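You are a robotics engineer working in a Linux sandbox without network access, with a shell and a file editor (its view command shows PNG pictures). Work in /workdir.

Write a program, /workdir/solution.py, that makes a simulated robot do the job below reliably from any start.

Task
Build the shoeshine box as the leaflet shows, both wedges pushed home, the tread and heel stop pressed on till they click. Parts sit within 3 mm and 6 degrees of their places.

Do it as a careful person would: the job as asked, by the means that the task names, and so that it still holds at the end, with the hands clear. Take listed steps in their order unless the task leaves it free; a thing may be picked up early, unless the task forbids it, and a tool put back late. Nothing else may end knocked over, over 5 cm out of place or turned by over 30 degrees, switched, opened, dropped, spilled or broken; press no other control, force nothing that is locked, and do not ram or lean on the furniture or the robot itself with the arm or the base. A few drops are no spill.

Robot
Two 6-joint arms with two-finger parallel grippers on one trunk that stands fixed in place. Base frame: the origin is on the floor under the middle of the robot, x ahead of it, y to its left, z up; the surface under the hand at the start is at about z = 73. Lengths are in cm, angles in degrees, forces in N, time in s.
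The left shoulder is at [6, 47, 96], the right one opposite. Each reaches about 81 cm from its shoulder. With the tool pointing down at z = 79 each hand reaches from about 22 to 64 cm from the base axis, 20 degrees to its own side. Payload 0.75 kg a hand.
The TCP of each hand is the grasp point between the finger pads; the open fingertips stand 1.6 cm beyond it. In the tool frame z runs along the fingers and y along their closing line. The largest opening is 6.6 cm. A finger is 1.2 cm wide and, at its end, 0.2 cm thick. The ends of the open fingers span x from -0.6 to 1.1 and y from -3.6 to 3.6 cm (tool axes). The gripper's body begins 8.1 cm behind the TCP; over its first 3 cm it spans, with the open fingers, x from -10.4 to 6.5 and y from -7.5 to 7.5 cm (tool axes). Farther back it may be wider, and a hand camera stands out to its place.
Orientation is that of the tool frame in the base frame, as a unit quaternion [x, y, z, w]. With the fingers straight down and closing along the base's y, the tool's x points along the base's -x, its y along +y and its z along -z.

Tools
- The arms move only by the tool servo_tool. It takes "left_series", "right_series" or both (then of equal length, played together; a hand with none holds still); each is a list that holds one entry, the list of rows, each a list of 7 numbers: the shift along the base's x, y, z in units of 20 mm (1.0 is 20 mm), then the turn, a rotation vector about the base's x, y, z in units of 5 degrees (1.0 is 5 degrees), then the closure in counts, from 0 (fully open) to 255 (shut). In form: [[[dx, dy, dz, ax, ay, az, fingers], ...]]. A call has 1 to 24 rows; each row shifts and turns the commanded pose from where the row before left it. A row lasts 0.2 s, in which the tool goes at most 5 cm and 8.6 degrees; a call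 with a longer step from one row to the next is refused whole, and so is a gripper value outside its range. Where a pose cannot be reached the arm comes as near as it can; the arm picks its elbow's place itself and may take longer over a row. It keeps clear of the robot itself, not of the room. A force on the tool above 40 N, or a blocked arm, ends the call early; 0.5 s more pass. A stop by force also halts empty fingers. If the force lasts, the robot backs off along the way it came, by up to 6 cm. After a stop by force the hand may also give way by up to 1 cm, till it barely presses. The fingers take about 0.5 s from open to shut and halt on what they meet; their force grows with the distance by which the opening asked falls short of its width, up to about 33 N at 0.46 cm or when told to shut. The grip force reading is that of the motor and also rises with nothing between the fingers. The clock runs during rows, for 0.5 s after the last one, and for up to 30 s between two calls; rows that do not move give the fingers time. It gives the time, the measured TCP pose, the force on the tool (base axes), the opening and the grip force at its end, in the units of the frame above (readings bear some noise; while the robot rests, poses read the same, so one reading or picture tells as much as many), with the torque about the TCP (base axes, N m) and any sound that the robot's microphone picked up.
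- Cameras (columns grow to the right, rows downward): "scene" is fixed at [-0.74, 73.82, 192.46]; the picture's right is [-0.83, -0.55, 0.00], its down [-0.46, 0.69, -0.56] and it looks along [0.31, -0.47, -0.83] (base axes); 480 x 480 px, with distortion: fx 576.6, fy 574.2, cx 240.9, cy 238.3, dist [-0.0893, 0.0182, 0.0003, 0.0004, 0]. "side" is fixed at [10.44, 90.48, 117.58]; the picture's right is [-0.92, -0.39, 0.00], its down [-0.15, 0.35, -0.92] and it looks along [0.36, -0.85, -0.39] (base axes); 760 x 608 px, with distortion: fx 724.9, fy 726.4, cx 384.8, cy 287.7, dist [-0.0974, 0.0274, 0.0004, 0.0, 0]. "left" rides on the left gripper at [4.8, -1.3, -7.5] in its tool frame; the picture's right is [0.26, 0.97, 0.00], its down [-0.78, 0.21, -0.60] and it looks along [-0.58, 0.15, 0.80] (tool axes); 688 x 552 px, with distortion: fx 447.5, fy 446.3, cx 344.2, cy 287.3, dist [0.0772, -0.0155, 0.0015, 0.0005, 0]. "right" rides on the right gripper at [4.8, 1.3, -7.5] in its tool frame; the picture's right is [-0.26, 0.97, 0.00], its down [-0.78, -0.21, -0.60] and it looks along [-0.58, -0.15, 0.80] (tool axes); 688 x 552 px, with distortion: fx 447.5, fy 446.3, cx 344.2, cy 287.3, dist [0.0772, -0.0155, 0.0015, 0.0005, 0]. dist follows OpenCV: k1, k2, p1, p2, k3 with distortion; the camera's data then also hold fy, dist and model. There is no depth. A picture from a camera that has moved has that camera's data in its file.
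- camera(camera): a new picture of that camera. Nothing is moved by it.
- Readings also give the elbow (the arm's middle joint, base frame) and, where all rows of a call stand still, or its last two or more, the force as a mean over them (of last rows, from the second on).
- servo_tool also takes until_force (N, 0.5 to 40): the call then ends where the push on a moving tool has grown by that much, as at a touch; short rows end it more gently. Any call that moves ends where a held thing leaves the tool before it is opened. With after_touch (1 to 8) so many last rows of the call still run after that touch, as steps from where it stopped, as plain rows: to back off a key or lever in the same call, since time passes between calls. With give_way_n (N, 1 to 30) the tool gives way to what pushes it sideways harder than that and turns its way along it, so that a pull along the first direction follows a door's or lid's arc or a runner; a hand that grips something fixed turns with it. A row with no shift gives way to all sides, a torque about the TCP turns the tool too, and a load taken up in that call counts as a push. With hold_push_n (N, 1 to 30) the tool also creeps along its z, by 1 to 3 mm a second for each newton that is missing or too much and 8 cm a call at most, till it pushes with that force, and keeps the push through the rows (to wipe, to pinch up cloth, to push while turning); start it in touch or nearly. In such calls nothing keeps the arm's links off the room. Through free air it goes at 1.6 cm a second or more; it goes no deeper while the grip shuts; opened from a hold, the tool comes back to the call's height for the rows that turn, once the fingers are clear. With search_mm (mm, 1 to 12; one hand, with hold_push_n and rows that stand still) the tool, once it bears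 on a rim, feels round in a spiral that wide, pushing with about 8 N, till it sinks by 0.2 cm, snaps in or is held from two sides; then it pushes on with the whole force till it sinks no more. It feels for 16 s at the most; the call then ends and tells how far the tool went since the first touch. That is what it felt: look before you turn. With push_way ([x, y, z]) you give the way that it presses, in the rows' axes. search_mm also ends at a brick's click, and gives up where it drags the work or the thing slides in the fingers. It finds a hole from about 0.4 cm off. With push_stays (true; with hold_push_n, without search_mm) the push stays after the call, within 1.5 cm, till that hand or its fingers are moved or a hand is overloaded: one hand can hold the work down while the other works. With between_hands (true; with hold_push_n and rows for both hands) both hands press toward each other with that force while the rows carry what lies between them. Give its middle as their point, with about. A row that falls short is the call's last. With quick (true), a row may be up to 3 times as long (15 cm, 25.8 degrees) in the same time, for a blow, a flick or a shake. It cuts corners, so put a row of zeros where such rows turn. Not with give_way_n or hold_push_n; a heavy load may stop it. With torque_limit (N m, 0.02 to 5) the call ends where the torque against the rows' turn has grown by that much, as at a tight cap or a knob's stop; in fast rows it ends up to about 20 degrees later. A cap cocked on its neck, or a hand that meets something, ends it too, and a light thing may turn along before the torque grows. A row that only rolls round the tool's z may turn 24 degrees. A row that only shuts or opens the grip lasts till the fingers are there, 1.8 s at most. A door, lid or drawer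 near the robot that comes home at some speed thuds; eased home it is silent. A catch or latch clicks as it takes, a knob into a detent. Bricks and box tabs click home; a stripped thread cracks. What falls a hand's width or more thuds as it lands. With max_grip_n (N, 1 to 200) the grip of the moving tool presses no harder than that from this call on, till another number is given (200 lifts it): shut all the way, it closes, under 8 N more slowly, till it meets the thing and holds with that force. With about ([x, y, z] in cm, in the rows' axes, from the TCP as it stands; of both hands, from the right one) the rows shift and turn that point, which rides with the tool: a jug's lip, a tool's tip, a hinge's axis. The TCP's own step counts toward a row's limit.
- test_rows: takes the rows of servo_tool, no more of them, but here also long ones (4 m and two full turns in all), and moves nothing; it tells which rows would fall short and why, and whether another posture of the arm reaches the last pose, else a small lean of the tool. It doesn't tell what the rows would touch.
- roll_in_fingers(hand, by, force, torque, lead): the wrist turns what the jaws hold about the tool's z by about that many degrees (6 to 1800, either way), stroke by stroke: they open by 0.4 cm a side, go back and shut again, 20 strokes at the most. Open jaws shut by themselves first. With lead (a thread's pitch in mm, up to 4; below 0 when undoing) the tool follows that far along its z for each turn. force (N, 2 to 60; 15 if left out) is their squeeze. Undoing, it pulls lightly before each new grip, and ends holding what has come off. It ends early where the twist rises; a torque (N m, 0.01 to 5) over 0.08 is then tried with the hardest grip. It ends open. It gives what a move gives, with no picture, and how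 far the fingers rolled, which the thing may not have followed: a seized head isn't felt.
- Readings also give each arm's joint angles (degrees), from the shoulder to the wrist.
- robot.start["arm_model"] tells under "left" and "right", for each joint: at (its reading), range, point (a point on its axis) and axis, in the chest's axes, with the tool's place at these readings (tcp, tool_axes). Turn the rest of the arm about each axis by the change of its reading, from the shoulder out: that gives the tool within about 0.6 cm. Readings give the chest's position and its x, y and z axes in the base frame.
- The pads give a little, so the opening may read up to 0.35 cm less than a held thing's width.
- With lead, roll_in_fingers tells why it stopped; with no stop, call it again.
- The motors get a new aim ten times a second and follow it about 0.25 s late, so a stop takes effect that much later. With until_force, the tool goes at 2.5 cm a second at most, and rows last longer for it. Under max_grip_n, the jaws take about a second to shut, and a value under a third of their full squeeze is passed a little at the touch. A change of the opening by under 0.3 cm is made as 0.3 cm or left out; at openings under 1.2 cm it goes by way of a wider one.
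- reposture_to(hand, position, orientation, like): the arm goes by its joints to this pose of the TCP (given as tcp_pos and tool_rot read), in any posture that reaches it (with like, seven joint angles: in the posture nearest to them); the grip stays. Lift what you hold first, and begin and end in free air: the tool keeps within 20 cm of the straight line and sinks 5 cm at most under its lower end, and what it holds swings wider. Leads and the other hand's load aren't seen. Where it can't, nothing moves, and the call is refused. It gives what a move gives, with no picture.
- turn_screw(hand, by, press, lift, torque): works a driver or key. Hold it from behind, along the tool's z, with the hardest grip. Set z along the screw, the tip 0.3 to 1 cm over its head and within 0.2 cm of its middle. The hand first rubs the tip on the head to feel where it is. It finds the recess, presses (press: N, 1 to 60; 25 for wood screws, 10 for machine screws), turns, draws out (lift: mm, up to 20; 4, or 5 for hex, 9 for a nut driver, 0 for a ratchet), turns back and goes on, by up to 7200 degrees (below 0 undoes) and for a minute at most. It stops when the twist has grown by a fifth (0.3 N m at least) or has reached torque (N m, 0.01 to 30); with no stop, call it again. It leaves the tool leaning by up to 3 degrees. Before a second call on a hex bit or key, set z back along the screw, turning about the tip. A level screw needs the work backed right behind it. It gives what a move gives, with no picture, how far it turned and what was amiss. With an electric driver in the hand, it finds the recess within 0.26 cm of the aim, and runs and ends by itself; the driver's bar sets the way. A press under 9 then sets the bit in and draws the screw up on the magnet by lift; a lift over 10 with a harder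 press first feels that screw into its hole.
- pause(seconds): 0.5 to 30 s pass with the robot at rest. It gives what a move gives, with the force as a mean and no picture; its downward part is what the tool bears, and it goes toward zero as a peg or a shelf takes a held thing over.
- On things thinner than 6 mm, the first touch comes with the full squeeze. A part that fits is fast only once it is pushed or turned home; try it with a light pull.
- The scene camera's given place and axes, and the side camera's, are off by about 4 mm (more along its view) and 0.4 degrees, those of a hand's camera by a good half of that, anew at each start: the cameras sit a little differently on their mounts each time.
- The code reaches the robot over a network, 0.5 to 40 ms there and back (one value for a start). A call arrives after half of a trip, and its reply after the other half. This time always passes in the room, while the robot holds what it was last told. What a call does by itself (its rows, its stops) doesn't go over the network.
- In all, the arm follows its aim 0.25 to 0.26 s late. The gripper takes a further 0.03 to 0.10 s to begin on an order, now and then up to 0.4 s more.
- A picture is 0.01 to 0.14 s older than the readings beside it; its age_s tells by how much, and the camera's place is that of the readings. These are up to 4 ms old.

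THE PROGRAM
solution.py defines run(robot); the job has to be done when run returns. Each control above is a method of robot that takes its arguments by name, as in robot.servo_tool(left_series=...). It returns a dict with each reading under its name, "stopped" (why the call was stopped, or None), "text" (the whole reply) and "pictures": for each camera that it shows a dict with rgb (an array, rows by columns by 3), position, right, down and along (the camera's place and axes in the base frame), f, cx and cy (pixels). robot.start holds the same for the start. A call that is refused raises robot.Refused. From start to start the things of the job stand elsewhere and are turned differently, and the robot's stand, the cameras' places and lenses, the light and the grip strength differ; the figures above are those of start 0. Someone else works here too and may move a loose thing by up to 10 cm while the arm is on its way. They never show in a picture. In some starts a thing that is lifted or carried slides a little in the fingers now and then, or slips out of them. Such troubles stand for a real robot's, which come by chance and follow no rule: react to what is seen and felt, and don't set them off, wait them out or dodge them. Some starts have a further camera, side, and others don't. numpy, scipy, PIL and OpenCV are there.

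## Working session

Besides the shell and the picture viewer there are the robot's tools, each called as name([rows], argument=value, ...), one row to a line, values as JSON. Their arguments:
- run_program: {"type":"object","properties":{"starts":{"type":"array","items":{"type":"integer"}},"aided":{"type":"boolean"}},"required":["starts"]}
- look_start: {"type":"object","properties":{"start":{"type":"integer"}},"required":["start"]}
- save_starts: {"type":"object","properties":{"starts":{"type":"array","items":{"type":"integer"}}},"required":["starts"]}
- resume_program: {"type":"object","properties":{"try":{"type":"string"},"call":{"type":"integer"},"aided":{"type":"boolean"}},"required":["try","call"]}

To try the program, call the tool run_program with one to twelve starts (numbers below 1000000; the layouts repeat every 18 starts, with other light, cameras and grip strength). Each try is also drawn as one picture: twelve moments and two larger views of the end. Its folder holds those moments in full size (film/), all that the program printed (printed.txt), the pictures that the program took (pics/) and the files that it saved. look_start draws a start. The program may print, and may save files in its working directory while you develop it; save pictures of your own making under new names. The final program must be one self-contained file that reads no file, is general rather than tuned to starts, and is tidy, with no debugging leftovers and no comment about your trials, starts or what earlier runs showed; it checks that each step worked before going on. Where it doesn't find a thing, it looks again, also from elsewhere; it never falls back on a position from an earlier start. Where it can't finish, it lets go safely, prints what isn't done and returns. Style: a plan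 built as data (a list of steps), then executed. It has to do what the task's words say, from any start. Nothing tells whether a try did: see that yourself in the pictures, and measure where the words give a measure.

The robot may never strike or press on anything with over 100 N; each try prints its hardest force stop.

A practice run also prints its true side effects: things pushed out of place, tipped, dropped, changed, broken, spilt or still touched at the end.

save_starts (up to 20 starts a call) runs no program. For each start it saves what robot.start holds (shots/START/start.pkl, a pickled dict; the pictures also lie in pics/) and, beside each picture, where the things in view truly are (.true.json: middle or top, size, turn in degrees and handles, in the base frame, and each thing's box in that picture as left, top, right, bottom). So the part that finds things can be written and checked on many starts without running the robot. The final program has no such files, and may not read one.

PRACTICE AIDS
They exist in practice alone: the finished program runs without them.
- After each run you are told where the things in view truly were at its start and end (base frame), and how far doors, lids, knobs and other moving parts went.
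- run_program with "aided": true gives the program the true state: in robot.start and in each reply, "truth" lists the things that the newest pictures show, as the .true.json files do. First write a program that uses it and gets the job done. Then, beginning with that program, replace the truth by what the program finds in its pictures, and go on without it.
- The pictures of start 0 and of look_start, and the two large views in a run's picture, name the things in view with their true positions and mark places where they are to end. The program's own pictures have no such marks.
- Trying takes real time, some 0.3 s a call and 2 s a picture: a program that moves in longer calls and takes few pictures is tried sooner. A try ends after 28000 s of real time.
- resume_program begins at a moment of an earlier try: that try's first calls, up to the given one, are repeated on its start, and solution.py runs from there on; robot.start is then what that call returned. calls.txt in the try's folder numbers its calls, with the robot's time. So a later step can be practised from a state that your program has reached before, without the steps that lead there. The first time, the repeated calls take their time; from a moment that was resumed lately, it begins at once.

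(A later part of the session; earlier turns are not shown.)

run_program(starts=[92,96,97,110,111,112,113,114,115], aided=true)

```text
start 92: the program ran to its end; ended at 3290 s after 1434 calls; force stops 0; side effects: none; picture: runs/030_start92/film.png
truly, at the start (base frame, cm): box floor middle [51.0, 2.7, 73.8], turned -5.0 degrees; red side board middle [30.3, 28.4, 77.3], turned -90.0 degrees; red side board middle [35.7, 28.4, 77.3], turned -90.0 degrees; divider middle [41.1, 28.4, 77.3], turned -90.0 degrees; divider middle [46.5, 28.3, 77.3], turned -90.0 degrees; end board middle [51.9, 28.3, 83.2], turned -90.0 degrees; end board middle [57.3, 28.3, 83.2], turned -90.0 degrees; bridge board middle [29.7, -4.8, 73.7], turned -98.0 degrees; red wedge middle [44.1, -12.3, 73.8], turned -101.0 degrees; pillar middle [33.5, -39.7, 75.8], turned -6.0 degrees; red wedge middle [44.2, -26.9, 73.8], turned 144.0 degrees; pillar middle [53.2, -26.1, 75.8], turned 100.0 degrees; footrest middle [27.0, -41.8, 73.6], turned -90.0 degrees; brass heel stop middle [27.8, -20.4, 75.1], turned -96.0 degrees; rubber tread middle [22.8, -38.6, 73.9], turned -112.0 degrees; board stand middle [43.8, 28.4, 74.6], turned -90.0 degrees
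truly, at the end (base frame, cm): box floor middle [41.5, -2.4, 73.8], turned -85.0 degrees; red side board middle [35.4, -3.0, 78.2], turned 95.0 degrees; red side board middle [47.7, -1.9, 78.2], turned -85.0 degrees; divider middle [41.9, -6.2, 78.2], turned -175.0 degrees; divider middle [41.2, 1.3, 78.2], turned 5.0 degrees; end board middle [42.6, -13.9, 82.9], turned -175.0 degrees; end board middle [40.5, 9.0, 83.0], turned -175.0 degrees; bridge board middle [41.5, -2.4, 88.9], turned -85.0 degrees; red wedge middle [40.5, 9.3, 90.4], turned 95.0 degrees; pillar middle [42.0, -7.4, 91.3], turned -174.0 degrees; red wedge middle [42.6, -14.2, 90.0], turned -84.0 degrees; pillar middle [41.0, 2.6, 91.3], turned 83.0 degrees; footrest middle [41.5, -2.4, 93.6], turned 96.0 degrees; brass heel stop middle [42.3, -9.9, 94.5], turned -85.0 degrees; rubber tread middle [41.0, 2.6, 94.2], turned 96.0 degrees; timer knob middle [29.5, 48.0, 73.9], turned -40.0 degrees

start 96: the program ran to its end; ended at 2966 s after 1336 calls; force stops 0; side effects: none; picture: runs/030_start96/film.png
truly, at the start (base frame, cm): box floor middle [50.2, 0.6, 73.8], turned 96.0 degrees; red side board middle [34.4, 33.3, 77.3], turned -97.0 degrees; red side board middle [39.7, 32.7, 77.3], turned -97.0 degrees; divider middle [45.1, 32.1, 77.3], turned -97.0 degrees; divider middle [50.5, 31.5, 77.3], turned -97.0 degrees; end board middle [55.8, 30.9, 83.2], turned -97.0 degrees; end board middle [61.2, 30.3, 83.2], turned -97.0 degrees; bridge board middle [29.1, 1.0, 73.7], turned -79.0 degrees; red wedge middle [21.3, -35.8, 73.8], turned 93.0 degrees; pillar middle [32.4, -20.7, 75.8], turned -110.0 degrees; red wedge middle [37.9, -17.7, 73.8], turned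 -96.0 degrees; pillar middle [56.0, -30.7, 75.8], turned -164.0 degrees; footrest middle [27.1, -36.5, 73.6], turned -88.0 degrees; brass heel stop middle [46.7, -50.0, 73.7], turned -59.0 degrees; rubber tread middle [51.3, -18.6, 73.8], turned -93.0 degrees; board stand middle [47.8, 31.8, 74.6], turned -97.0 degrees
truly, at the end (base frame, cm): box floor middle [43.4, 2.2, 73.8], turned 93.0 degrees; red side board middle [37.3, 2.0, 78.2], turned 93.0 degrees; red side board middle [49.6, 2.5, 78.2], turned -87.0 degrees; divider middle [43.6, -1.6, 78.2], turned 3.0 degrees; divider middle [43.3, 6.0, 78.2], turned -177.0 degrees; end board middle [42.9, 13.7, 82.9], turned 3.0 degrees; end board middle [43.9, -9.3, 82.9], turned -177.0 degrees; bridge board middle [43.4, 2.2, 88.9], turned -88.0 degrees; red wedge middle [44.0, -9.5, 90.4], turned -87.0 degrees; pillar middle [43.2, 7.3, 91.3], turned 25.0 degrees; red wedge middle [42.9, 14.1, 90.4], turned 92.0 degrees; pillar middle [43.6, -2.7, 91.3], turned -177.0 degrees; footrest middle [43.4, 2.3, 93.6], turned 93.0 degrees; brass heel stop middle [43.7, -5.3, 94.5], turned -88.0 degrees; rubber tread middle [43.1, 7.3, 94.2], turned -87.0 degrees; timer knob middle [29.5, 53.0, 73.9], turned -40.0 degrees

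start 97: the program ran to its end; ended at 2838 s after 1291 calls; force stops 0; side effects: none; picture: runs/030_start97/film.png
truly, at the start (base frame, cm): box floor middle [46.3, -1.5, 73.8], turned -101.0 degrees; red side board middle [27.4, 33.6, 77.3], turned -107.0 degrees; red side board middle [32.5, 32.0, 77.3], turned -107.0 degrees; divider middle [37.7, 30.4, 77.3], turned -107.0 degrees; divider middle [42.9, 28.8, 77.3], turned -107.0 degrees; end board middle [48.0, 27.3, 83.2], turned -107.0 degrees; end board middle [53.2, 25.7, 83.2], turned -107.0 degrees; bridge board middle [27.7, -4.0, 73.7], turned -87.0 degrees; red wedge middle [31.8, -46.7, 73.8], turned 135.0 degrees; pillar middle [31.2, -25.0, 75.8], turned 79.0 degrees; red wedge middle [29.8, -37.5, 73.8], turned -108.0 degrees; pillar middle [54.8, -22.3, 75.8], turned -68.0 degrees; footrest middle [23.7, -34.9, 73.6], turned 89.0 degrees; brass heel stop middle [43.5, -13.0, 75.4], turned -151.0 degrees; rubber tread middle [37.3, 1.4, 74.6], turned 36.0 degrees; board stand middle [40.3, 29.6, 74.6], turned -107.0 degrees
truly, at the end (base frame, cm): box floor middle [41.4, 1.7, 73.8], turned -93.0 degrees; red side board middle [35.2, 2.1, 78.2], turned 87.0 degrees; red side board middle [47.6, 1.4, 78.2], turned 87.0 degrees; divider middle [41.7, 5.5, 78.2], turned 177.0 degrees; divider middle [41.2, -2.1, 78.2], turned -3.0 degrees; end board middle [42.1, 13.2, 83.0], turned 177.0 degrees; end board middle [40.8, -9.8, 82.9], turned 177.0 degrees; bridge board middle [41.5, 1.7, 88.9], turned -93.0 degrees; red wedge middle [40.8, -10.1, 90.4], turned -93.0 degrees; pillar middle [41.2, -3.2, 91.3], turned -95.0 degrees; red wedge middle [42.2, 13.6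, 90.4], turned 86.0 degrees; pillar middle [41.8, 6.7, 91.3], turned -79.0 degrees; footrest middle [41.5, 1.8, 93.6], turned 87.0 degrees; brass heel stop middle [41.1, -5.8, 94.5], turned -93.0 degrees; rubber tread middle [41.8, 6.8, 94.2], turned -93.0 degrees; timer knob middle [29.5, 53.0, 73.9], turned -40.0 degrees

start 110: the program ran to its end; ended at 3108 s after 1442 calls; force stops 0; side effects: none; picture: runs/030_start110/film.png
truly, at the start (base frame, cm): box floor middle [51.0, 2.7, 73.8], turned -5.0 degrees; red side board middle [30.3, 28.4, 77.3], turned -90.0 degrees; red side board middle [35.7, 28.4, 77.3], turned -90.0 degrees; divider middle [41.1, 28.4, 77.3], turned -90.0 degrees; divider middle [46.5, 28.3, 77.3], turned -90.0 degrees; end board middle [51.9, 28.3, 83.2], turned -90.0 degrees; end board middle [57.3, 28.3, 83.2], turned -90.0 degrees; bridge board middle [29.7, -4.8, 73.7], turned -98.0 degrees; red wedge middle [44.1, -12.3, 73.8], turned -101.0 degrees; pillar middle [33.5, -39.7, 75.8], turned -6.0 degrees; red wedge middle [44.2, -26.9, 73.8], turned 144.0 degrees; pillar middle [53.2, -26.1, 75.8], turned 100.0 degrees; footrest middle [27.0, -41.8, 73.6], turned -90.0 degrees; brass heel stop middle [27.8, -20.4, 75.1], turned -96.0 degrees; rubber tread middle [22.8, -38.6, 73.9], turned -112.0 degrees; board stand middle [43.8, 28.4, 74.6], turned -90.0 degrees
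truly, at the end (base frame, cm): box floor middle [46.4, 1.7, 73.8], turned -89.0 degrees; red side board middle [40.2, 1.7, 78.2], turned 91.0 degrees; red side board middle [52.6, 1.8, 78.2], turned -89.0 degrees; divider middle [46.4, -2.1, 78.2], turned 1.0 degrees; divider middle [46.4, 5.5, 78.2], turned 1.0 degrees; end board middle [46.5, -9.7, 82.9], turned -179.0 degrees; end board middle [46.3, 13.3, 82.9], turned -179.0 degrees; bridge board middle [46.5, 1.8, 88.9], turned -89.0 degrees; red wedge middle [46.3, 13.6, 90.4], turned 91.0 degrees; pillar middle [46.6, -3.2, 91.3], turned -91.0 degrees; red wedge middle [46.6, -10.1, 90.4], turned -89.0 degrees; pillar middle [46.4, 6.8, 91.3], turned 174.0 degrees; footrest middle [46.5, 1.9, 93.6], turned 91.0 degrees; brass heel stop middle [46.7, -5.7, 94.5], turned -90.0 degrees; rubber tread middle [46.4, 6.9, 94.2], turned 91.0 degrees; timer knob middle [29.5, 48.0, 73.9], turned -40.0 degrees

start 111: the program ran to its end; ended at 2814 s after 1293 calls; force stops 0; side effects: none; picture: runs/030_start111/film.png
truly, at the start (base frame, cm): box floor middle [56.7, -2.0, 73.8], turned -91.0 degrees; red side board middle [42.9, 28.6, 77.3], turned -100.0 degrees; red side board middle [48.2, 27.7, 77.3], turned -100.0 degrees; divider middle [53.6, 26.7, 77.3], turned -100.0 degrees; divider middle [58.9, 25.8, 77.3], turned -100.0 degrees; end board middle [64.2, 24.8, 83.2], turned -100.0 degrees; end board middle [69.5, 23.9, 83.2], turned -100.0 degrees; bridge board middle [34.8, -6.7, 73.7], turned -91.0 degrees; red wedge middle [51.2, -23.2, 73.8], turned 119.0 degrees; pillar middle [44.3, -29.1, 75.8], turned 22.0 degrees; red wedge middle [43.9, -36.9, 73.8],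 turned -42.0 degrees; pillar middle [33.4, -32.4, 75.8], turned -18.0 degrees; footrest middle [36.0, -52.3, 73.6], turned -89.0 degrees; brass heel stop middle [39.3, -35.9, 73.7], turned 2.0 degrees; rubber tread middle [53.4, -14.9, 75.5], turned -7.0 degrees; green scent capsule middle [39.5, 64.0, 75.1], turned -90.0 degrees
truly, at the end (base frame, cm): box floor middle [46.1, -0.2, 73.8], turned -90.0 degrees; red side board middle [39.9, -0.1, 78.2], turned 89.0 degrees; red side board middle [52.3, -0.2, 78.2], turned -91.0 degrees; divider middle [46.0, -4.0, 78.2], turned -1.0 degrees; divider middle [46.2, 3.6, 78.2], turned -1.0 degrees; end board middle [46.2, 11.3, 83.0], turned 179.0 degrees; end board middle [46.0, -11.6, 82.9], turned 179.0 degrees; bridge board middle [46.1, -0.1, 88.9], turned 89.0 degrees; red wedge middle [46.2, 11.7, 90.4], turned 90.0 degrees; pillar middle [46.2, 4.9, 91.3], turned -63.0 degrees; red wedge middle [46.0, -12.0, 90.4], turned -91.0 degrees; pillar middle [46.1, -5.1, 91.3], turned -104.0 degrees; footrest middle [46.2, -0.1, 93.6], turned 90.0 degrees; brass heel stop middle [46.2, -7.7, 94.5], turned -90.0 degrees; rubber tread middle [46.2, 4.9, 94.2], turned 91.0 degrees; timer knob middle [39.5, 48.0, 73.9], turned -40.0 degrees

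start 112: the program ran to its end; ended at 3169 s after 1377 calls; force stops 0; side effects: none; picture: runs/030_start112/film.png
truly, at the start (base frame, cm): box floor middle [49.9, 4.1, 73.8], turned -84.0 degrees; red side board middle [25.6, 39.5, 77.3], turned -86.0 degrees; red side board middle [31.0, 39.9, 77.3], turned -86.0 degrees; divider middle [36.4, 40.2, 77.3], turned -86.0 degrees; divider middle [41.8, 40.5, 77.3], turned -86.0 degrees; end board middle [47.2, 40.9, 83.2], turned -86.0 degrees; end board middle [52.6, 41.2, 83.2], turned -86.0 degrees; bridge board middle [26.4, 4.1, 73.7], turned -89.0 degrees; red wedge middle [35.1, 8.6, 73.8], turned 42.0 degrees; pillar middle [56.6, -14.6, 75.8], turned -64.0 degrees; red wedge middle [44.9, -41.2, 73.8], turned 54.0 degrees; pillar middle [33.2, -38.6, 75.8], turned -66.0 degrees; footrest middle [24.7, -26.3, 73.6], turned -93.0 degrees; brass heel stop middle [44.4, -15.7, 75.1], turned 73.0 degrees; rubber tread middle [44.7, -1.0, 75.5], turned -154.0 degrees; fittings board middle [42.0, -23.9, 74.2], turned -84.0 degrees
truly, at the end (base frame, cm): box floor middle [43.6, 3.3, 73.8], turned -85.0 degrees; red side board middle [37.4, 2.8, 78.2], turned 95.0 degrees; red side board middle [49.8, 3.8, 78.2], turned 95.0 degrees; divider middle [43.9, -0.5, 78.2], turned -175.0 degrees; divider middle [43.3, 7.0, 78.2], turned 5.0 degrees; end board middle [42.6, 14.7, 82.9], turned -175.0 degrees; end board middle [44.5, -8.2, 82.9], turned -175.0 degrees; bridge board middle [43.6, 3.3, 88.9], turned 95.0 degrees; red wedge middle [42.5, 15.0, 90.4], turned 95.0 degrees; pillar middle [44.1, -1.7, 91.3], turned -97.0 degrees; red wedge middle [44.5, -8.5, 90.4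], turned -86.0 degrees; pillar middle [43.1, 8.3, 91.3], turned 53.0 degrees; footrest middle [43.6, 3.4, 93.6], turned 96.0 degrees; brass heel stop middle [44.3, -4.2, 94.5], turned -85.0 degrees; rubber tread middle [43.1, 8.3, 94.2], turned 96.0 degrees; board stand middle [39.1, 40.4, 74.6], turned -86.0 degrees

start 113: the program ran to its end; ended at 3339 s after 1548 calls; force stops 0; side effects: none; picture: runs/030_start113/film.png
truly, at the start (base frame, cm): box floor middle [49.7, 2.8, 73.8], turned -110.0 degrees; red side board middle [42.1, 39.2, 77.3], turned -108.0 degrees; red side board middle [47.3, 37.5, 77.3], turned -108.0 degrees; divider middle [52.4, 35.9, 77.3], turned -108.0 degrees; divider middle [57.5, 34.2, 77.3], turned -108.0 degrees; end board middle [62.7, 32.6, 83.2], turned -108.0 degrees; end board middle [67.8, 30.9, 83.2], turned -108.0 degrees; bridge board middle [31.5, 0.5, 73.7], turned -93.0 degrees; red wedge middle [38.9, -30.3, 73.8], turned 114.0 degrees; pillar middle [63.5, -35.6, 75.8], turned -98.0 degrees; red wedge middle [38.4, -39.7, 73.8], turned -61.0 degrees; pillar middle [63.6, -26.8, 75.8], turned 156.0 degrees; footrest middle [30.9, -30.8, 73.6], turned -85.0 degrees; brass heel stop middle [34.4, -21.2, 74.1], turned 65.0 degrees; rubber tread middle [58.3, -6.7, 73.8], turned -68.0 degrees; fittings board middle [51.5, -31.0, 74.2], turned -90.0 degrees
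truly, at the end (base frame, cm): box floor middle [44.6, 1.5, 73.8], turned -88.0 degrees; red side board middle [38.4, 1.3, 78.2], turned 92.0 degrees; red side board middle [50.8, 1.8, 78.2], turned 92.0 degrees; divider middle [44.7, -2.3, 78.2], turned -178.0 degrees; divider middle [44.5, 5.3, 78.2], turned -178.0 degrees; end board middle [44.2, 13.0, 82.9], turned -178.0 degrees; end board middle [45.1, -10.0, 82.9], turned -178.0 degrees; bridge board middle [44.7, 1.5, 88.9], turned -88.0 degrees; red wedge middle [44.1, 13.4, 90.4], turned 92.0 degrees; pillar middle [44.5, 6.5, 91.3], turned -9.0 degrees; red wedge middle [45.1, -10.3, 90.4], turned -88.0 degrees; pillar middle [44.9, -3.5, 91.3], turned 154.0 degrees; footrest middle [44.7, 1.6, 93.6], turned 92.0 degrees; brass heel stop middle [45.0, -6.0, 94.5], turned 92.0 degrees; rubber tread middle [44.5, 6.6, 94.2], turned -88.0 degrees; timer knob middle [34.5, 58.0, 73.9], turned -40.0 degrees

start 114: the program ran to its end; ended at 2854 s after 1272 calls; force stops 0; side effects: none; picture: runs/030_start114/film.png
truly, at the start (base frame, cm): box floor middle [50.2, 0.6, 73.8], turned 96.0 degrees; red side board middle [34.4, 33.3, 77.3], turned -97.0 degrees; red side board middle [39.7, 32.7, 77.3], turned -97.0 degrees; divider middle [45.1, 32.1, 77.3], turned -97.0 degrees; divider middle [50.5, 31.5, 77.3], turned -97.0 degrees; end board middle [55.8, 30.9, 83.2], turned -97.0 degrees; end board middle [61.2, 30.3, 83.2], turned -97.0 degrees; bridge board middle [29.1, 1.0, 73.7], turned -79.0 degrees; red wedge middle [21.3, -35.8, 73.8], turned 93.0 degrees; pillar middle [32.4, -20.7, 75.8], turned -110.0 degrees; red wedge middle [37.9, -17.7, 73.8], turned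 -96.0 degrees; pillar middle [56.0, -30.7, 75.8], turned -164.0 degrees; footrest middle [27.1, -36.5, 73.6], turned -88.0 degrees; brass heel stop middle [46.7, -50.0, 73.7], turned -59.0 degrees; rubber tread middle [51.3, -18.6, 73.8], turned -93.0 degrees; board stand middle [47.8, 31.8, 74.6], turned -97.0 degrees
truly, at the end (base frame, cm): box floor middle [43.3, 2.3, 73.8], turned 93.0 degrees; red side board middle [37.1, 2.0, 78.2], turned 93.0 degrees; red side board middle [49.5, 2.7, 78.2], turned 93.0 degrees; divider middle [43.6, -1.5, 78.2], turned 3.0 degrees; divider middle [43.2, 6.1, 78.2], turned -177.0 degrees; end board middle [42.7, 13.8, 83.0], turned -177.0 degrees; end board middle [43.9, -9.1, 82.9], turned -177.0 degrees; bridge board middle [43.3, 2.3, 88.9], turned -87.0 degrees; red wedge middle [44.0, -9.4, 90.4], turned -87.0 degrees; pillar middle [43.0, 7.4, 91.3], turned -38.0 degrees; red wedge middle [42.7, 14.1, 90.4], turned 93.0 degrees; pillar middle [43.6, -2.6, 91.3], turned -71.0 degrees; footrest middle [43.3, 2.4, 93.6], turned 94.0 degrees; brass heel stop middle [43.8, -5.2, 94.5], turned -87.0 degrees; rubber tread middle [42.9, 7.4, 94.2], turned -85.0 degrees; timer knob middle [29.5, 53.0, 73.9], turned -40.0 degrees

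start 115: the program ran to its end; ended at 3349 s after 1505 calls; force stops 0; side effects: none; picture: runs/030_start115/film.png
truly, at the start (base frame, cm): box floor middle [46.3, -1.5, 73.8], turned -101.0 degrees; red side board middle [27.4, 33.6, 77.3], turned -107.0 degrees; red side board middle [32.5, 32.0, 77.3], turned -107.0 degrees; divider middle [37.7, 30.4, 77.3], turned -107.0 degrees; divider middle [42.9, 28.8, 77.3], turned -107.0 degrees; end board middle [48.0, 27.3, 83.2], turned -107.0 degrees; end board middle [53.2, 25.7, 83.2], turned -107.0 degrees; bridge board middle [27.7, -4.0, 73.7], turned -87.0 degrees; red wedge middle [31.8, -46.7, 73.8], turned 135.0 degrees; pillar middle [31.2, -25.0, 75.8], turned 79.0 degrees; red wedge middle [29.8, -37.5, 73.8], turned -108.0 degrees; pillar middle [54.8, -22.3, 75.8], turned -68.0 degrees; footrest middle [23.7, -34.9, 73.6], turned 89.0 degrees; brass heel stop middle [43.5, -13.0, 75.4], turned -151.0 degrees; rubber tread middle [37.3, 1.4, 74.6], turned 36.0 degrees; board stand middle [40.3, 29.6, 74.6], turned -107.0 degrees
truly, at the end (base frame, cm): box floor middle [41.9, 1.1, 73.8], turned -94.0 degrees; red side board middle [35.8, 1.5, 78.2], turned 86.0 degrees; red side board middle [48.2, 0.7, 78.2], turned 86.0 degrees; divider middle [41.7, -2.7, 78.2], turned 176.0 degrees; divider middle [42.3, 4.9, 78.2], turned -4.0 degrees; end board middle [42.7, 12.6, 82.9], turned 176.0 degrees; end board middle [41.2, -10.4, 82.9], turned 176.0 degrees; bridge board middle [41.9, 1.1, 88.9], turned -94.0 degrees; red wedge middle [41.2, -10.6, 90.4], turned -94.0 degrees; pillar middle [41.5, -3.8, 91.3], turned 159.0 degrees; red wedge middle [42.7, 12.9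, 90.4], turned 86.0 degrees; pillar middle [42.2, 6.1, 91.3], turned 3.0 degrees; footrest middle [41.8, 1.1, 93.6], turned 86.0 degrees; brass heel stop middle [41.4, -6.4, 94.5], turned -94.0 degrees; rubber tread middle [42.2, 6.2, 94.2], turned 86.0 degrees; timer knob middle [29.5, 53.0, 73.9], turned -40.0 degrees
```

```bash
cd /workdir; cp -r src dev/src_030; bash dev/sum.sh 030 | cut -c1-170; grep -n "wedge" runs/030_start92/out.txt | cut -c1-210 | head -60
```

```text
## 030_start110
612: put in the bridge: test drop
1438 ==== checkpoint end clock 3092.3 cpu 420
rss 489 NOT DONE []
## 030_start111
1007: put in the footrest: test drop
1289 ==== checkpoint end clock 2801.1 cpu 349
rss 565 NOT DONE []
## 030_start112
137: lay the floor ready: the wedge is not where it was
687: put in the bridge: test drop
1373 ==== checkpoint end clock 3155.2 cpu 510
rss 516 NOT DONE []
## 030_start113
979: put in the pillar no. 1: test drop
1291: put in the heel stop: test drop
1388: put in the heel stop: the right arm stopped: stopped in row 6 (right hand): the held thing left the tool; the commanded pose is now the measured one
1545 ==== checkpoint end clock 3326.7 cpu 452
rss 512 NOT DONE []
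## 030_start114
578: put in the wedge no. 1: test drop
1032: put in the tread: test drop
1268 ==== checkpoint end clock 2838.7 cpu 441
rss 563 NOT DONE []
## 030_start115
1000: put in the footrest: no hand gets at the footrest
1086: put in the footrest: test drop
1348: put in the heel stop: the heel stop is not where it was
1502 ==== checkpoint end clock 3336.0 cpu 490
rss 565 NOT DONE []
## 030_start92
347: put in the side board no. 1: test drop
1431 ==== checkpoint end clock 3276.6 cpu 546
rss 551 NOT DONE []
## 030_start96
112: put in the end board no. 1: test drop
1332 ==== checkpoint end clock 2949.9 cpu 425
rss 465 NOT DONE []
## 030_start97
1288 ==== checkpoint end clock 2825.9 cpu 454
rss 559 NOT DONE []
10:  56    found wedge [0.93] [ 44.66 -26.76  73.81] [0. 0. 1.]
11:  56    found wedge [0.82] [ 44.49 -12.09  73.8 ] [0. 0. 1.]
16:  65 move aside wedge [ 44.49 -12.09  73.8 ]
17:  74    hint wedge 0.96 [0.01 0.03 0.04]
19:  74  grasp right wedge 2.81 1.0 [-0. -0. -1.] [ 0.  0. -1.] [  40.97   29.15  115.73    2.45   37.03 -110.76]
20:  76   fit 1 | wedge 1 70 0.96 [ 0.01 -0.04  0.01  0.01 -0.11 -0.03]
23:  88   fit 1 | wedge 1 57 0.98 [ 0.12 -0.03  0.04 -0.19 -0.95  0.02]
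24:  99    hint wedge 0.94 [-0.    0.01  0.01]
128: 404    hint wedge 0.94 [ 0.02 -0.    0.05]
129: 404    hint wedge 0.92 [0.01 0.01 0.06]
295: 777 ==== checkpoint put in the wedge no. 1 clock 1815.7 cpu 351
296: 785    hint wedge 0.98 [ 0.05  0.02 -0.07]
298: 785  grasp right wedge 3.76 1.0 [ 0.12 -0.06 -0.99] [ 0.    0.13 -0.99] [ 63.81  45.11  82.66   6.77  47.47 -27.27]
299: 787   fit 1 | wedge 1 93 0.91 [ 0.01  0.    0.02  0.15 -0.01  0.05]
302: 798   fit 1 | wedge 1 28 0.99 [ 0.05  0.    0.03 -0.84  0.05  0.13]
303: 812    hint wedge 0.97 [-0.03  0.05  0.02]
304: 812  grasp left wedge 3.56 1.0 [ 0.   -0.13 -0.99] [-0.01  0.13 -0.99] [ 48.31  32.99  69.65  -6.6   82.75 142.82]
305: 815   fit 1 | wedge 1 66 0.97 [ 0.03  0.01  0.01 -0.01  0.31  0.06]
308: 832   fit 3 | side board 8 716 0.88 [-0.04 -0.02  0.04  0.01  0.09  0.04] | wedge 1 157 0.88 [-0.1   0.08  0.04  0.47  0.17 -0.2 ]
309: 832   fit 3 | end board 1 213 0.87 [ 0.01 -0.   -0.01  0.09 -0.05 -0.03] | wedge 1 157 0.92 [-0.01  0.    0.01  0.08  0.03  0.31]
311: 845   fit 8 | side board 8 1820 0.86 [-0.02 -0.    0.01 -0.02  0.04 -0.  ] | wedge 1 358 0.90 [-0.01 -0.   -0.    0.    0.02  0.15]
312: 845   fit 8 | end board 1 526 0.86 [ 0.02 -0.   -0.01  0.02 -0.08  0.02] | wedge 1 358 0.90 [-0.   -0.    0.   -0.    0.02  0.03]
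320: 862   fit 4 | side board 8 744 0.84 [-0.02  0.   -0.   -0.01  0.02 -0.12] | wedge 1 127 0.87 [-0.02  0.24 -0.06  0.03  0.08 -0.56]
321: 862   fit 4 | wedge 1 127 0.86 [-0.01  0.    0.    0.01 -0.01 -0.03]
322: 862  MISFIT wedge [-0.41  0.05  0.05] [-0.18  0.05 -0.51] 0.87
323: 862 ==== checkpoint put in the wedge no. 2 clock 2021.8 cpu 373
324: 871    hint wedge 0.02 [-0.04 -0.14 -0.01]
325: 871    scan wedge 0.02 [-0.04 -0.14 -0.01]
326: 871    scan wedge 0.02 [-0.04 -0.14 -0.01]
327: 871    found wedge [0.09 0.79] [ 46.41 -20.94  73.37] [-0.14  0.   -0.99]
328: 877    hint wedge 0.87 [-0.02 -0.02 -0.01]
330: 877  rake wedge right [-0.28 -0.96  0.  ] [-1.65 -5.77  0.  ]
332: 893    hint wedge 0.9 [0.08 0.39 0.03]
334: 893  grasp right wedge 21.59 5.6 [ 0.18  0.38 -0.91] [ 0.74 -0.   -0.68] [  57.6    32.32  137.58 -109.     44.79  167.01]
335: 895   fit 1 | wedge 1 88 0.90 [-0.   -0.   -0.04 -0.    0.01 -0.01]
338: 905   fit 1 | wedge 1 72 0.99 [ 0.07  0.   -0.02  0.58  0.   -0.37]
339: 919    hint wedge 0.87 [-0.18  0.01 -0.03]
341: 919  grasp right wedge 22.4 5.6 [-0.8   0.01 -0.6 ] [-0.06  0.61 -0.79] [  9.89  37.85 110.63  61.86  46.55  47.97]
342: 922   fit 1 | wedge 1 119 0.80 [-0.15 -0.01 -0.01  0.22 -0.07  0.23]
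345: 935   fit 1 | wedge 1 92 0.80 [ 0.01 -0.24 -0.17 -3.09 -0.09 -0.26]
346: 948    hint wedge 0.87 [ 0.11  0.15 -0.09]
347: 948  grasp right wedge 6.87 1.0 [-0.38 -0.04 -0.92] [-0.04  0.38 -0.92] [ 28.53  21.37  92.13  26.58  61.13 103.19]
348: 951   fit 1 | wedge 1 84 0.84 [-0.04 -0.    0.02 -0.11  0.18 -0.15]
351: 970   fit 3 | side board 9 679 0.79 [ 0.04  0.08 -0.03  0.01 -0.04  0.03] | wedge 1 135 0.77 [ 0.08  0.09  0.07 -0.72 -0.25 -0.09]
352: 970   fit 3 | end board 1 194 0.87 [-0.    0.01  0.01 -0.04 -0.    0.07] | wedge 1 136 0.81 [ 0.    0.01 -0.02 -0.08 -0.04  0.14]
354: 983   fit 8 | side board 9 1729 0.82 [ 0.02 -0.03 -0.   -0.01 -0.05  0.01] | wedge 1 291 0.76 [ 0.   -0.01  0.04  0.45  0.06  0.58]
355: 983   fit 8 | end board 1 555 0.85 [-0.    0.01  0.03 -0.04  0.   -0.04] | wedge 1 277 0.78 [ 0.    0.01 -0.    0.   -0.09  0.04]
363:1001   fit 4 | side board 9 854 0.84 [-0.02  0.05 -0.01 -0.05  0.03 -0.04] | wedge 1 142 0.67 [ 0.    0.04 -0.07  0.1  -0.23  0.4 ]
364:1001   fit 4 | wedge 1 138 0.69 [-0.   -0.02 -0.    0.03 -0.05 -0.09]
365:1001  MISFIT wedge [-0.19 -0.02  0.04] [-0.19 -0.08  0.33] 0.67
366:1001 ==== checkpoint push the wedges home clock 2377.2 cpu 436
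367:1007   fit 1 | wedge 1 44 0.89 [-0.02 -0.08  0.    0.1  -0.31  0.52]
370:1017   fit 1 | wedge 1 33 0.91 [ 0.02 -0.03 -0.    0.02  0.18  0.16]
379:1042   fit 4 | side board 9 1394 0.79 [-0.03 -0.06  0.05  0.03 -0.03  0.03] | wedge 1 127 0.87 [-0.05 -0.06  0.1   0.09 -0.3  -0.02]
380:1042   fit 4 | wedge 1 123 0.87 [ 0.   -0.   -0.01 -0.   -0.04 -0.04]
381:1042  MISFIT wedge [0.24 0.08 0.04] [ 0.83  0.11 -0.04] 0.87
382:1050   fit 4 | side board 9 1474 0.81 [ 0.   -0.01  0.01 -0.01  0.01  0.05] | wedge 1 134 0.67 [ 0.16  0.06  0.07 -0.08 -0.31  0.08]
383:1050   fit 4 | wedge 1 121 0.70 [-0.   -0.   -0.01  0.09  0.01  0.19]
384:1050  MISFIT wedge [ 0.26 -0.07  0.05] [-0.11 -0.31  0.68] 0.67
```

```bash
cd /workdir && cat > /tmp/q.py <<'E'
exec(open('dev/lab.py').read())
run='030_start92'; L=logof(run); last=None
for i,(n,kw,r) in enumerate(L[:1002]):
    for t in r.get('truth',[]):
        if t['name']=='red wedge' and i>840 and t['centre'][1]<-5 and t['centre'][2]<74.5:
            k=(t['centre'],t['tilt'],t['yaw'])
            if k!=last: print(i,k); last=k
E
timeout 200 python /tmp/q.py; sed -n 107,135p src/10_parts.py
```

```text
841 ([44.2, -26.9, 73.8], 0, 144.0)
865 ([46.0, -21.2, 73.8], 0, 133.0)
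882 ([44.4, -26.2, 73.8], 0, 136.0)
883 ([44.3, -26.5, 73.8], 0, 136.0)
900 ([44.4, -26.6, 73.9], 1, 135.0)
906 ([34.6, -24.7, 74.3], 71, -85.0)
907 ([34.6, -24.5, 74.4], 71, -85.0)
908 ([34.7, -24.4, 74.4], 71, -85.0)
909 ([34.9, -24.4, 73.8], 71, -85.0)
910 ([34.7, -24.4, 73.5], 90, -83.0)
929 ([34.5, -24.5, 73.6], 86, -88.0)
930 ([34.5, -24.5, 74.2], 86, -88.0)
936 ([42.3, -26.2, 73.7], 177, 5.0)
937 ([42.5, -26.0, 73.9], 177, 6.0)
938 ([42.5, -26.1, 73.6], 176, 6.0)
939 ([42.5, -26.1, 73.4], 172, 6.0)
958 ([42.5, -25.9, 73.4], 171, 6.0)
959 ([42.5, -26.0, 74.0], 172, 6.0)

class Kind:
    """A sort of thing: its shape as it sits in the box, its colour, the rolls about its x with which it
    can lie, and the turns that leave it the same: about its z, and over about its x."""

    def __init__(self, name, prisms, colour=None, rolls=(0,), turns=(0, 180), over=(0,), count=1):
        self.name, self.prisms, self.colour, self.rolls, self.count = name, prisms, colour, rolls, count
        self.edges = np.vstack([prism.edges() for prism in prisms])
        points = self.edges[:, :3] + unit(self.edges[:, 6:9] + self.edges[:, 9:12]) * self.edges[:, 13:14]
        self.skin = points[np.unique(np.round(points / 0.6), axis=0, return_index=True)[1]]
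        self.hull = points[ConvexHull(points).vertices]
        self.middle, self.half = (points.min(0) + points.max(0)) / 2, np.ptp(points, axis=0) / 2
        self.reach = np.linalg.norm(points - self.middle, axis=1).max()
        centre = frame(place=self.middle)
        self.twins = np.array([centre @ frame(turn(X, b) @ turn(Z, a)) @ inverse(centre) for b in over for a in turns])

    def distance(self, points):
        return np.min([prism.distance(points) for prism in self.prisms], 0)

    def resting(self, rotation, height=TABLE):
        """The pose with this turn in which it lies at a height, its middle over the origin."""
        place = -rotation @ self.middle
        return frame(rotation, (place[0], place[1], height - (self.hull @ rotation[2]).min()))


SOLE = [(-9.2, 0.95), (-8.9, 1.55), (-8.5, 2.0), (-8, 2.3), (-7, 2.53), (-6, 2.6), (-5, 2.6), (-4, 2.53), (-3, 2.35),
        (-2, 2.1), (-1, 2.0), (0, 2.05), (1, 2.2), (2, 2.45), (3, 2.7), (4, 2.85), (5, 2.9), (6, 2.8), (7, 2.5),
        (8, 1.95), (9.2, 0.9)]
TREAD_END = [(1.9, -2.2), (2.5, -2.04), (2.94, -1.6), (3.1, -1.0), (3.1, 1.0), (2.94, 1.6), (2.5, 2.04), (1.9, 2.2)]
```

```bash
cd /workdir && python - <<'E'
exec(open('/tmp/ed.py').read())
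sub('10','''PILLAR = Kind("pillar", [''','''WEDGE_OVER = at(8.0) @ frame(turn(Y, 8.14) @ turn(X, 180)) @ at(-8.0)
PILLAR = Kind("pillar", [''')
E
cat > /tmp/q.py <<'E'
exec(open('dev/lab.py').read())
import re
print(carry(WEDGE_OVER,np.array([(-2.8,0,0),(2.8,0,0),(2.8,0,.6),(2.65,0,.77),(-2.8,0,1.55)])))
for run in eval(sys.argv[1]):
    L=logof(run)
    for l in open(f'runs/{run}/out.txt'):
        m=re.match(r'\s*(\d+)\s+(hint|found) wedge',l)
        if not m or (m[2]=='found' and int(m[1])>60): continue
        n=int(m[1]); shop=ck(run,max(n,56))
        V=list(views(run,shop.rig.calibration,0 if n<60 else n-5,n).values())
        T=[t for i in range(n-6,n+1) for t in L[i][2].get('truth',[]) if t['name']=='red wedge'][-2:]
        for t in T:
            if t['centre'][2]>80: continue
            roll=min((0,90,-90,172),key=lambda r:abs(abs(r)-t['tilt']))
            if roll: print(run,n,'skip',t['tilt']); continue
            w=true_things([t])[0]; known=[k for k in shop.scene.things if k.kind is not WEDGE]
            ref=[k for k in shop.scene.of(TRAY,FOOTREST)]
            ws=[w]; 
            if len(nearest_views(V,ws,known))<2: continue
            b,ws=near_hint(V,ws,known,True)
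            out=[]
            for flip in (frame(),WEDGE_OVER):
                th=[Thing(WEDGE,ws[0].pose@flip)]; out.append((tried(V,th,known,0.1,0.3,True),th[0].pose[2,2]))
            print(run,n,len(V),'%.2f'%b,np.ravel(out))
    _LOGS.clear()
E
(timeout 400 python /tmp/q.py "['030_start92','030_start97','030_start110']" | grep -v "hint\|scan" > /tmp/o1 &  timeout 400 python /tmp/q.py "['030_start112','030_start113','028_start89','029_start108']" | grep -v "hint\|scan"> /tmp/o2; wait); sleep 20; cat /tmp/o1; tail -n +6 /tmp/o2
```

```text
[[-2.69  0.    1.53]
 [ 2.85  0.    0.74]
 [ 2.77 -0.    0.14]
 [ 2.59 -0.   -0.  ]
 [-2.91 -0.   -0.01]]
030_start92 56 22 0.94 [ 0.94  1.    0.91 -0.99]
030_start92 56 22 0.92 [ 0.92  1.    0.91 -0.99]
030_start92 56 22 0.94 [ 0.94  1.    0.91 -0.99]
030_start92 56 22 0.92 [ 0.92  1.    0.91 -0.99]
030_start92 74 3 0.95 [ 0.95  1.    0.8  -0.99]
030_start92 99 3 0.94 [ 0.93  1.    0.85 -0.99]
030_start92 99 3 0.95 [ 0.94  1.    0.84 -0.99]
030_start92 404 3 0.91 [ 0.91  1.    0.91 -0.99]
030_start92 404 3 0.94 [ 0.93  1.    0.88 -0.99]
030_start92 404 3 0.91 [ 0.91  1.    0.91 -0.99]
030_start92 404 3 0.94 [ 0.93  1.    0.88 -0.99]
030_start92 785 3 0.97 [ 0.97  1.    0.89 -0.99]
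030_start92 785 3 0.96 [ 0.96  1.    0.93 -0.99]
030_start92 812 2 0.98 [ 0.98  1.    0.83 -0.99]
030_start92 871 3 0.96 [ 0.96  1.    0.84 -0.99]
030_start92 877 3 0.97 [ 0.97  1.    0.88 -0.99]
030_start92 893 3 0.95 [ 0.95  1.    0.91 -0.99]
030_start92 919 skip 90
030_start92 948 skip 172
030_start97 56 22 0.90 [ 0.89  1.    0.87 -0.99]
030_start97 56 22 0.72 [ 0.88  1.    0.84 -0.99]
030_start97 56 22 0.90 [ 0.89  1.    0.87 -0.99]
030_start97 56 22 0.72 [ 0.88  1.    0.84 -0.99]
030_start97 711 3 0.91 [ 0.91  1.    0.79 -0.99]
030_start97 711 3 0.89 [ 0.89  1.    0.81 -0.99]
030_start97 737 3 0.91 [ 0.89  1.    0.9  -0.99]
030_start97 797 3 0.93 [ 0.94  1.    0.76 -0.99]
030_start110 56 22 0.94 [ 0.93  1.    0.9  -0.99]
030_start110 56 22 0.93 [ 0.93  1.    0.9  -0.99]
030_start110 56 22 0.94 [ 0.93  1.    0.9  -0.99]
030_start110 56 22 0.93 [ 0.93  1.    0.9  -0.99]
030_start110 73 3 0.89 [ 0.9   1.    0.83 -0.99]
030_start110 73 3 0.97 [ 0.97  1.    0.84 -0.99]
030_start110 101 3 0.92 [ 0.93  1.    0.85 -0.99]
030_start110 669 3 0.94 [ 0.94  1.    0.9  -0.99]
030_start110 669 3 0.94 [ 0.94  1.    0.9  -0.99]
030_start110 845 3 0.92 [ 0.92  1.    0.77 -0.99]
030_start110 925 2 0.87 [ 0.85  1.    0.81 -0.99]
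030_start112 56 22 0.91 [ 0.91  1.    0.88 -0.99]
030_start112 56 22 0.86 [ 0.88  1.    0.86 -0.99]
030_start112 56 22 0.91 [ 0.91  1.    0.88 -0.99]
030_start112 56 22 0.86 [ 0.88  1.    0.86 -0.99]
030_start112 134 3 0.91 [ 0.92  1.    0.79 -0.99]
030_start112 189 3 0.71 [ 0.87  1.    0.82 -0.99]
030_start112 189 3 0.71 [ 0.87  1.    0.82 -0.99]
030_start112 206 2 0.93 [ 0.94  1.    0.82 -0.99]
030_start112 235 3 0.82 [ 0.82  1.    0.78 -0.99]
030_start112 809 3 0.87 [ 0.87  1.    0.78 -0.99]
030_start112 882 2 0.92 [ 0.93  1.    0.82 -0.99]
030_start113 56 22 0.93 [ 0.94  1.    0.89 -0.99]
030_start113 56 22 0.92 [ 0.92  1.    0.9  -0.99]
030_start113 56 22 0.93 [ 0.94  1.    0.89 -0.99]
030_start113 56 22 0.92 [ 0.92  1.    0.9  -0.99]
030_start113 726 3 0.97 [ 0.96  1.    0.85 -0.99]
030_start113 726 3 0.89 [ 0.86  1.    0.81 -0.99]
030_start113 758 3 0.95 [ 0.96  1.    0.85 -0.99]
030_start113 816 3 0.90 [ 0.9   1.    0.8  -0.99]
028_start89 56 22 0.85 [ 0.85  1.    0.81 -0.99]
028_start89 56 22 0.89 [ 0.89  1.    0.86 -0.99]
028_start89 56 22 0.85 [ 0.85  1.    0.81 -0.99]
028_start89 56 22 0.89 [ 0.89  1.    0.86 -0.99]
028_start89 98 2 0.86 [ 0.86  1.    0.71 -0.99]
028_start89 121 3 0.87 [ 0.89  1.    0.8  -0.99]
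028_start89 129 3 0.88 [ 0.88  1.    0.81 -0.99]
028_start89 154 3 0.84 [ 0.84  1.    0.76 -0.99]
028_start89 619 3 0.93 [ 0.92  1.    0.84 -0.99]
028_start89 688 3 0.83 [ 0.83  1.    0.75 -0.99]
029_start108 56 22 0.92 [ 0.93  1.    0.86 -0.99]
029_start108 56 22 0.93 [ 0.93  1.    0.87 -0.99]
029_start108 56 22 0.92 [ 0.93  1.    0.86 -0.99]
029_start108 56 22 0.93 [ 0.93  1.    0.87 -0.99]
029_start108 696 3 0.93 [ 0.93  1.    0.82 -0.99]
029_start108 696 3 0.62 [ 0.6   1.    0.6  -0.98]
029_start108 727 2 0.91 [ 0.9   1.    0.87 -0.99]
029_start108 790 3 0.70 [ 0.88  1.    0.74 -0.99]
```

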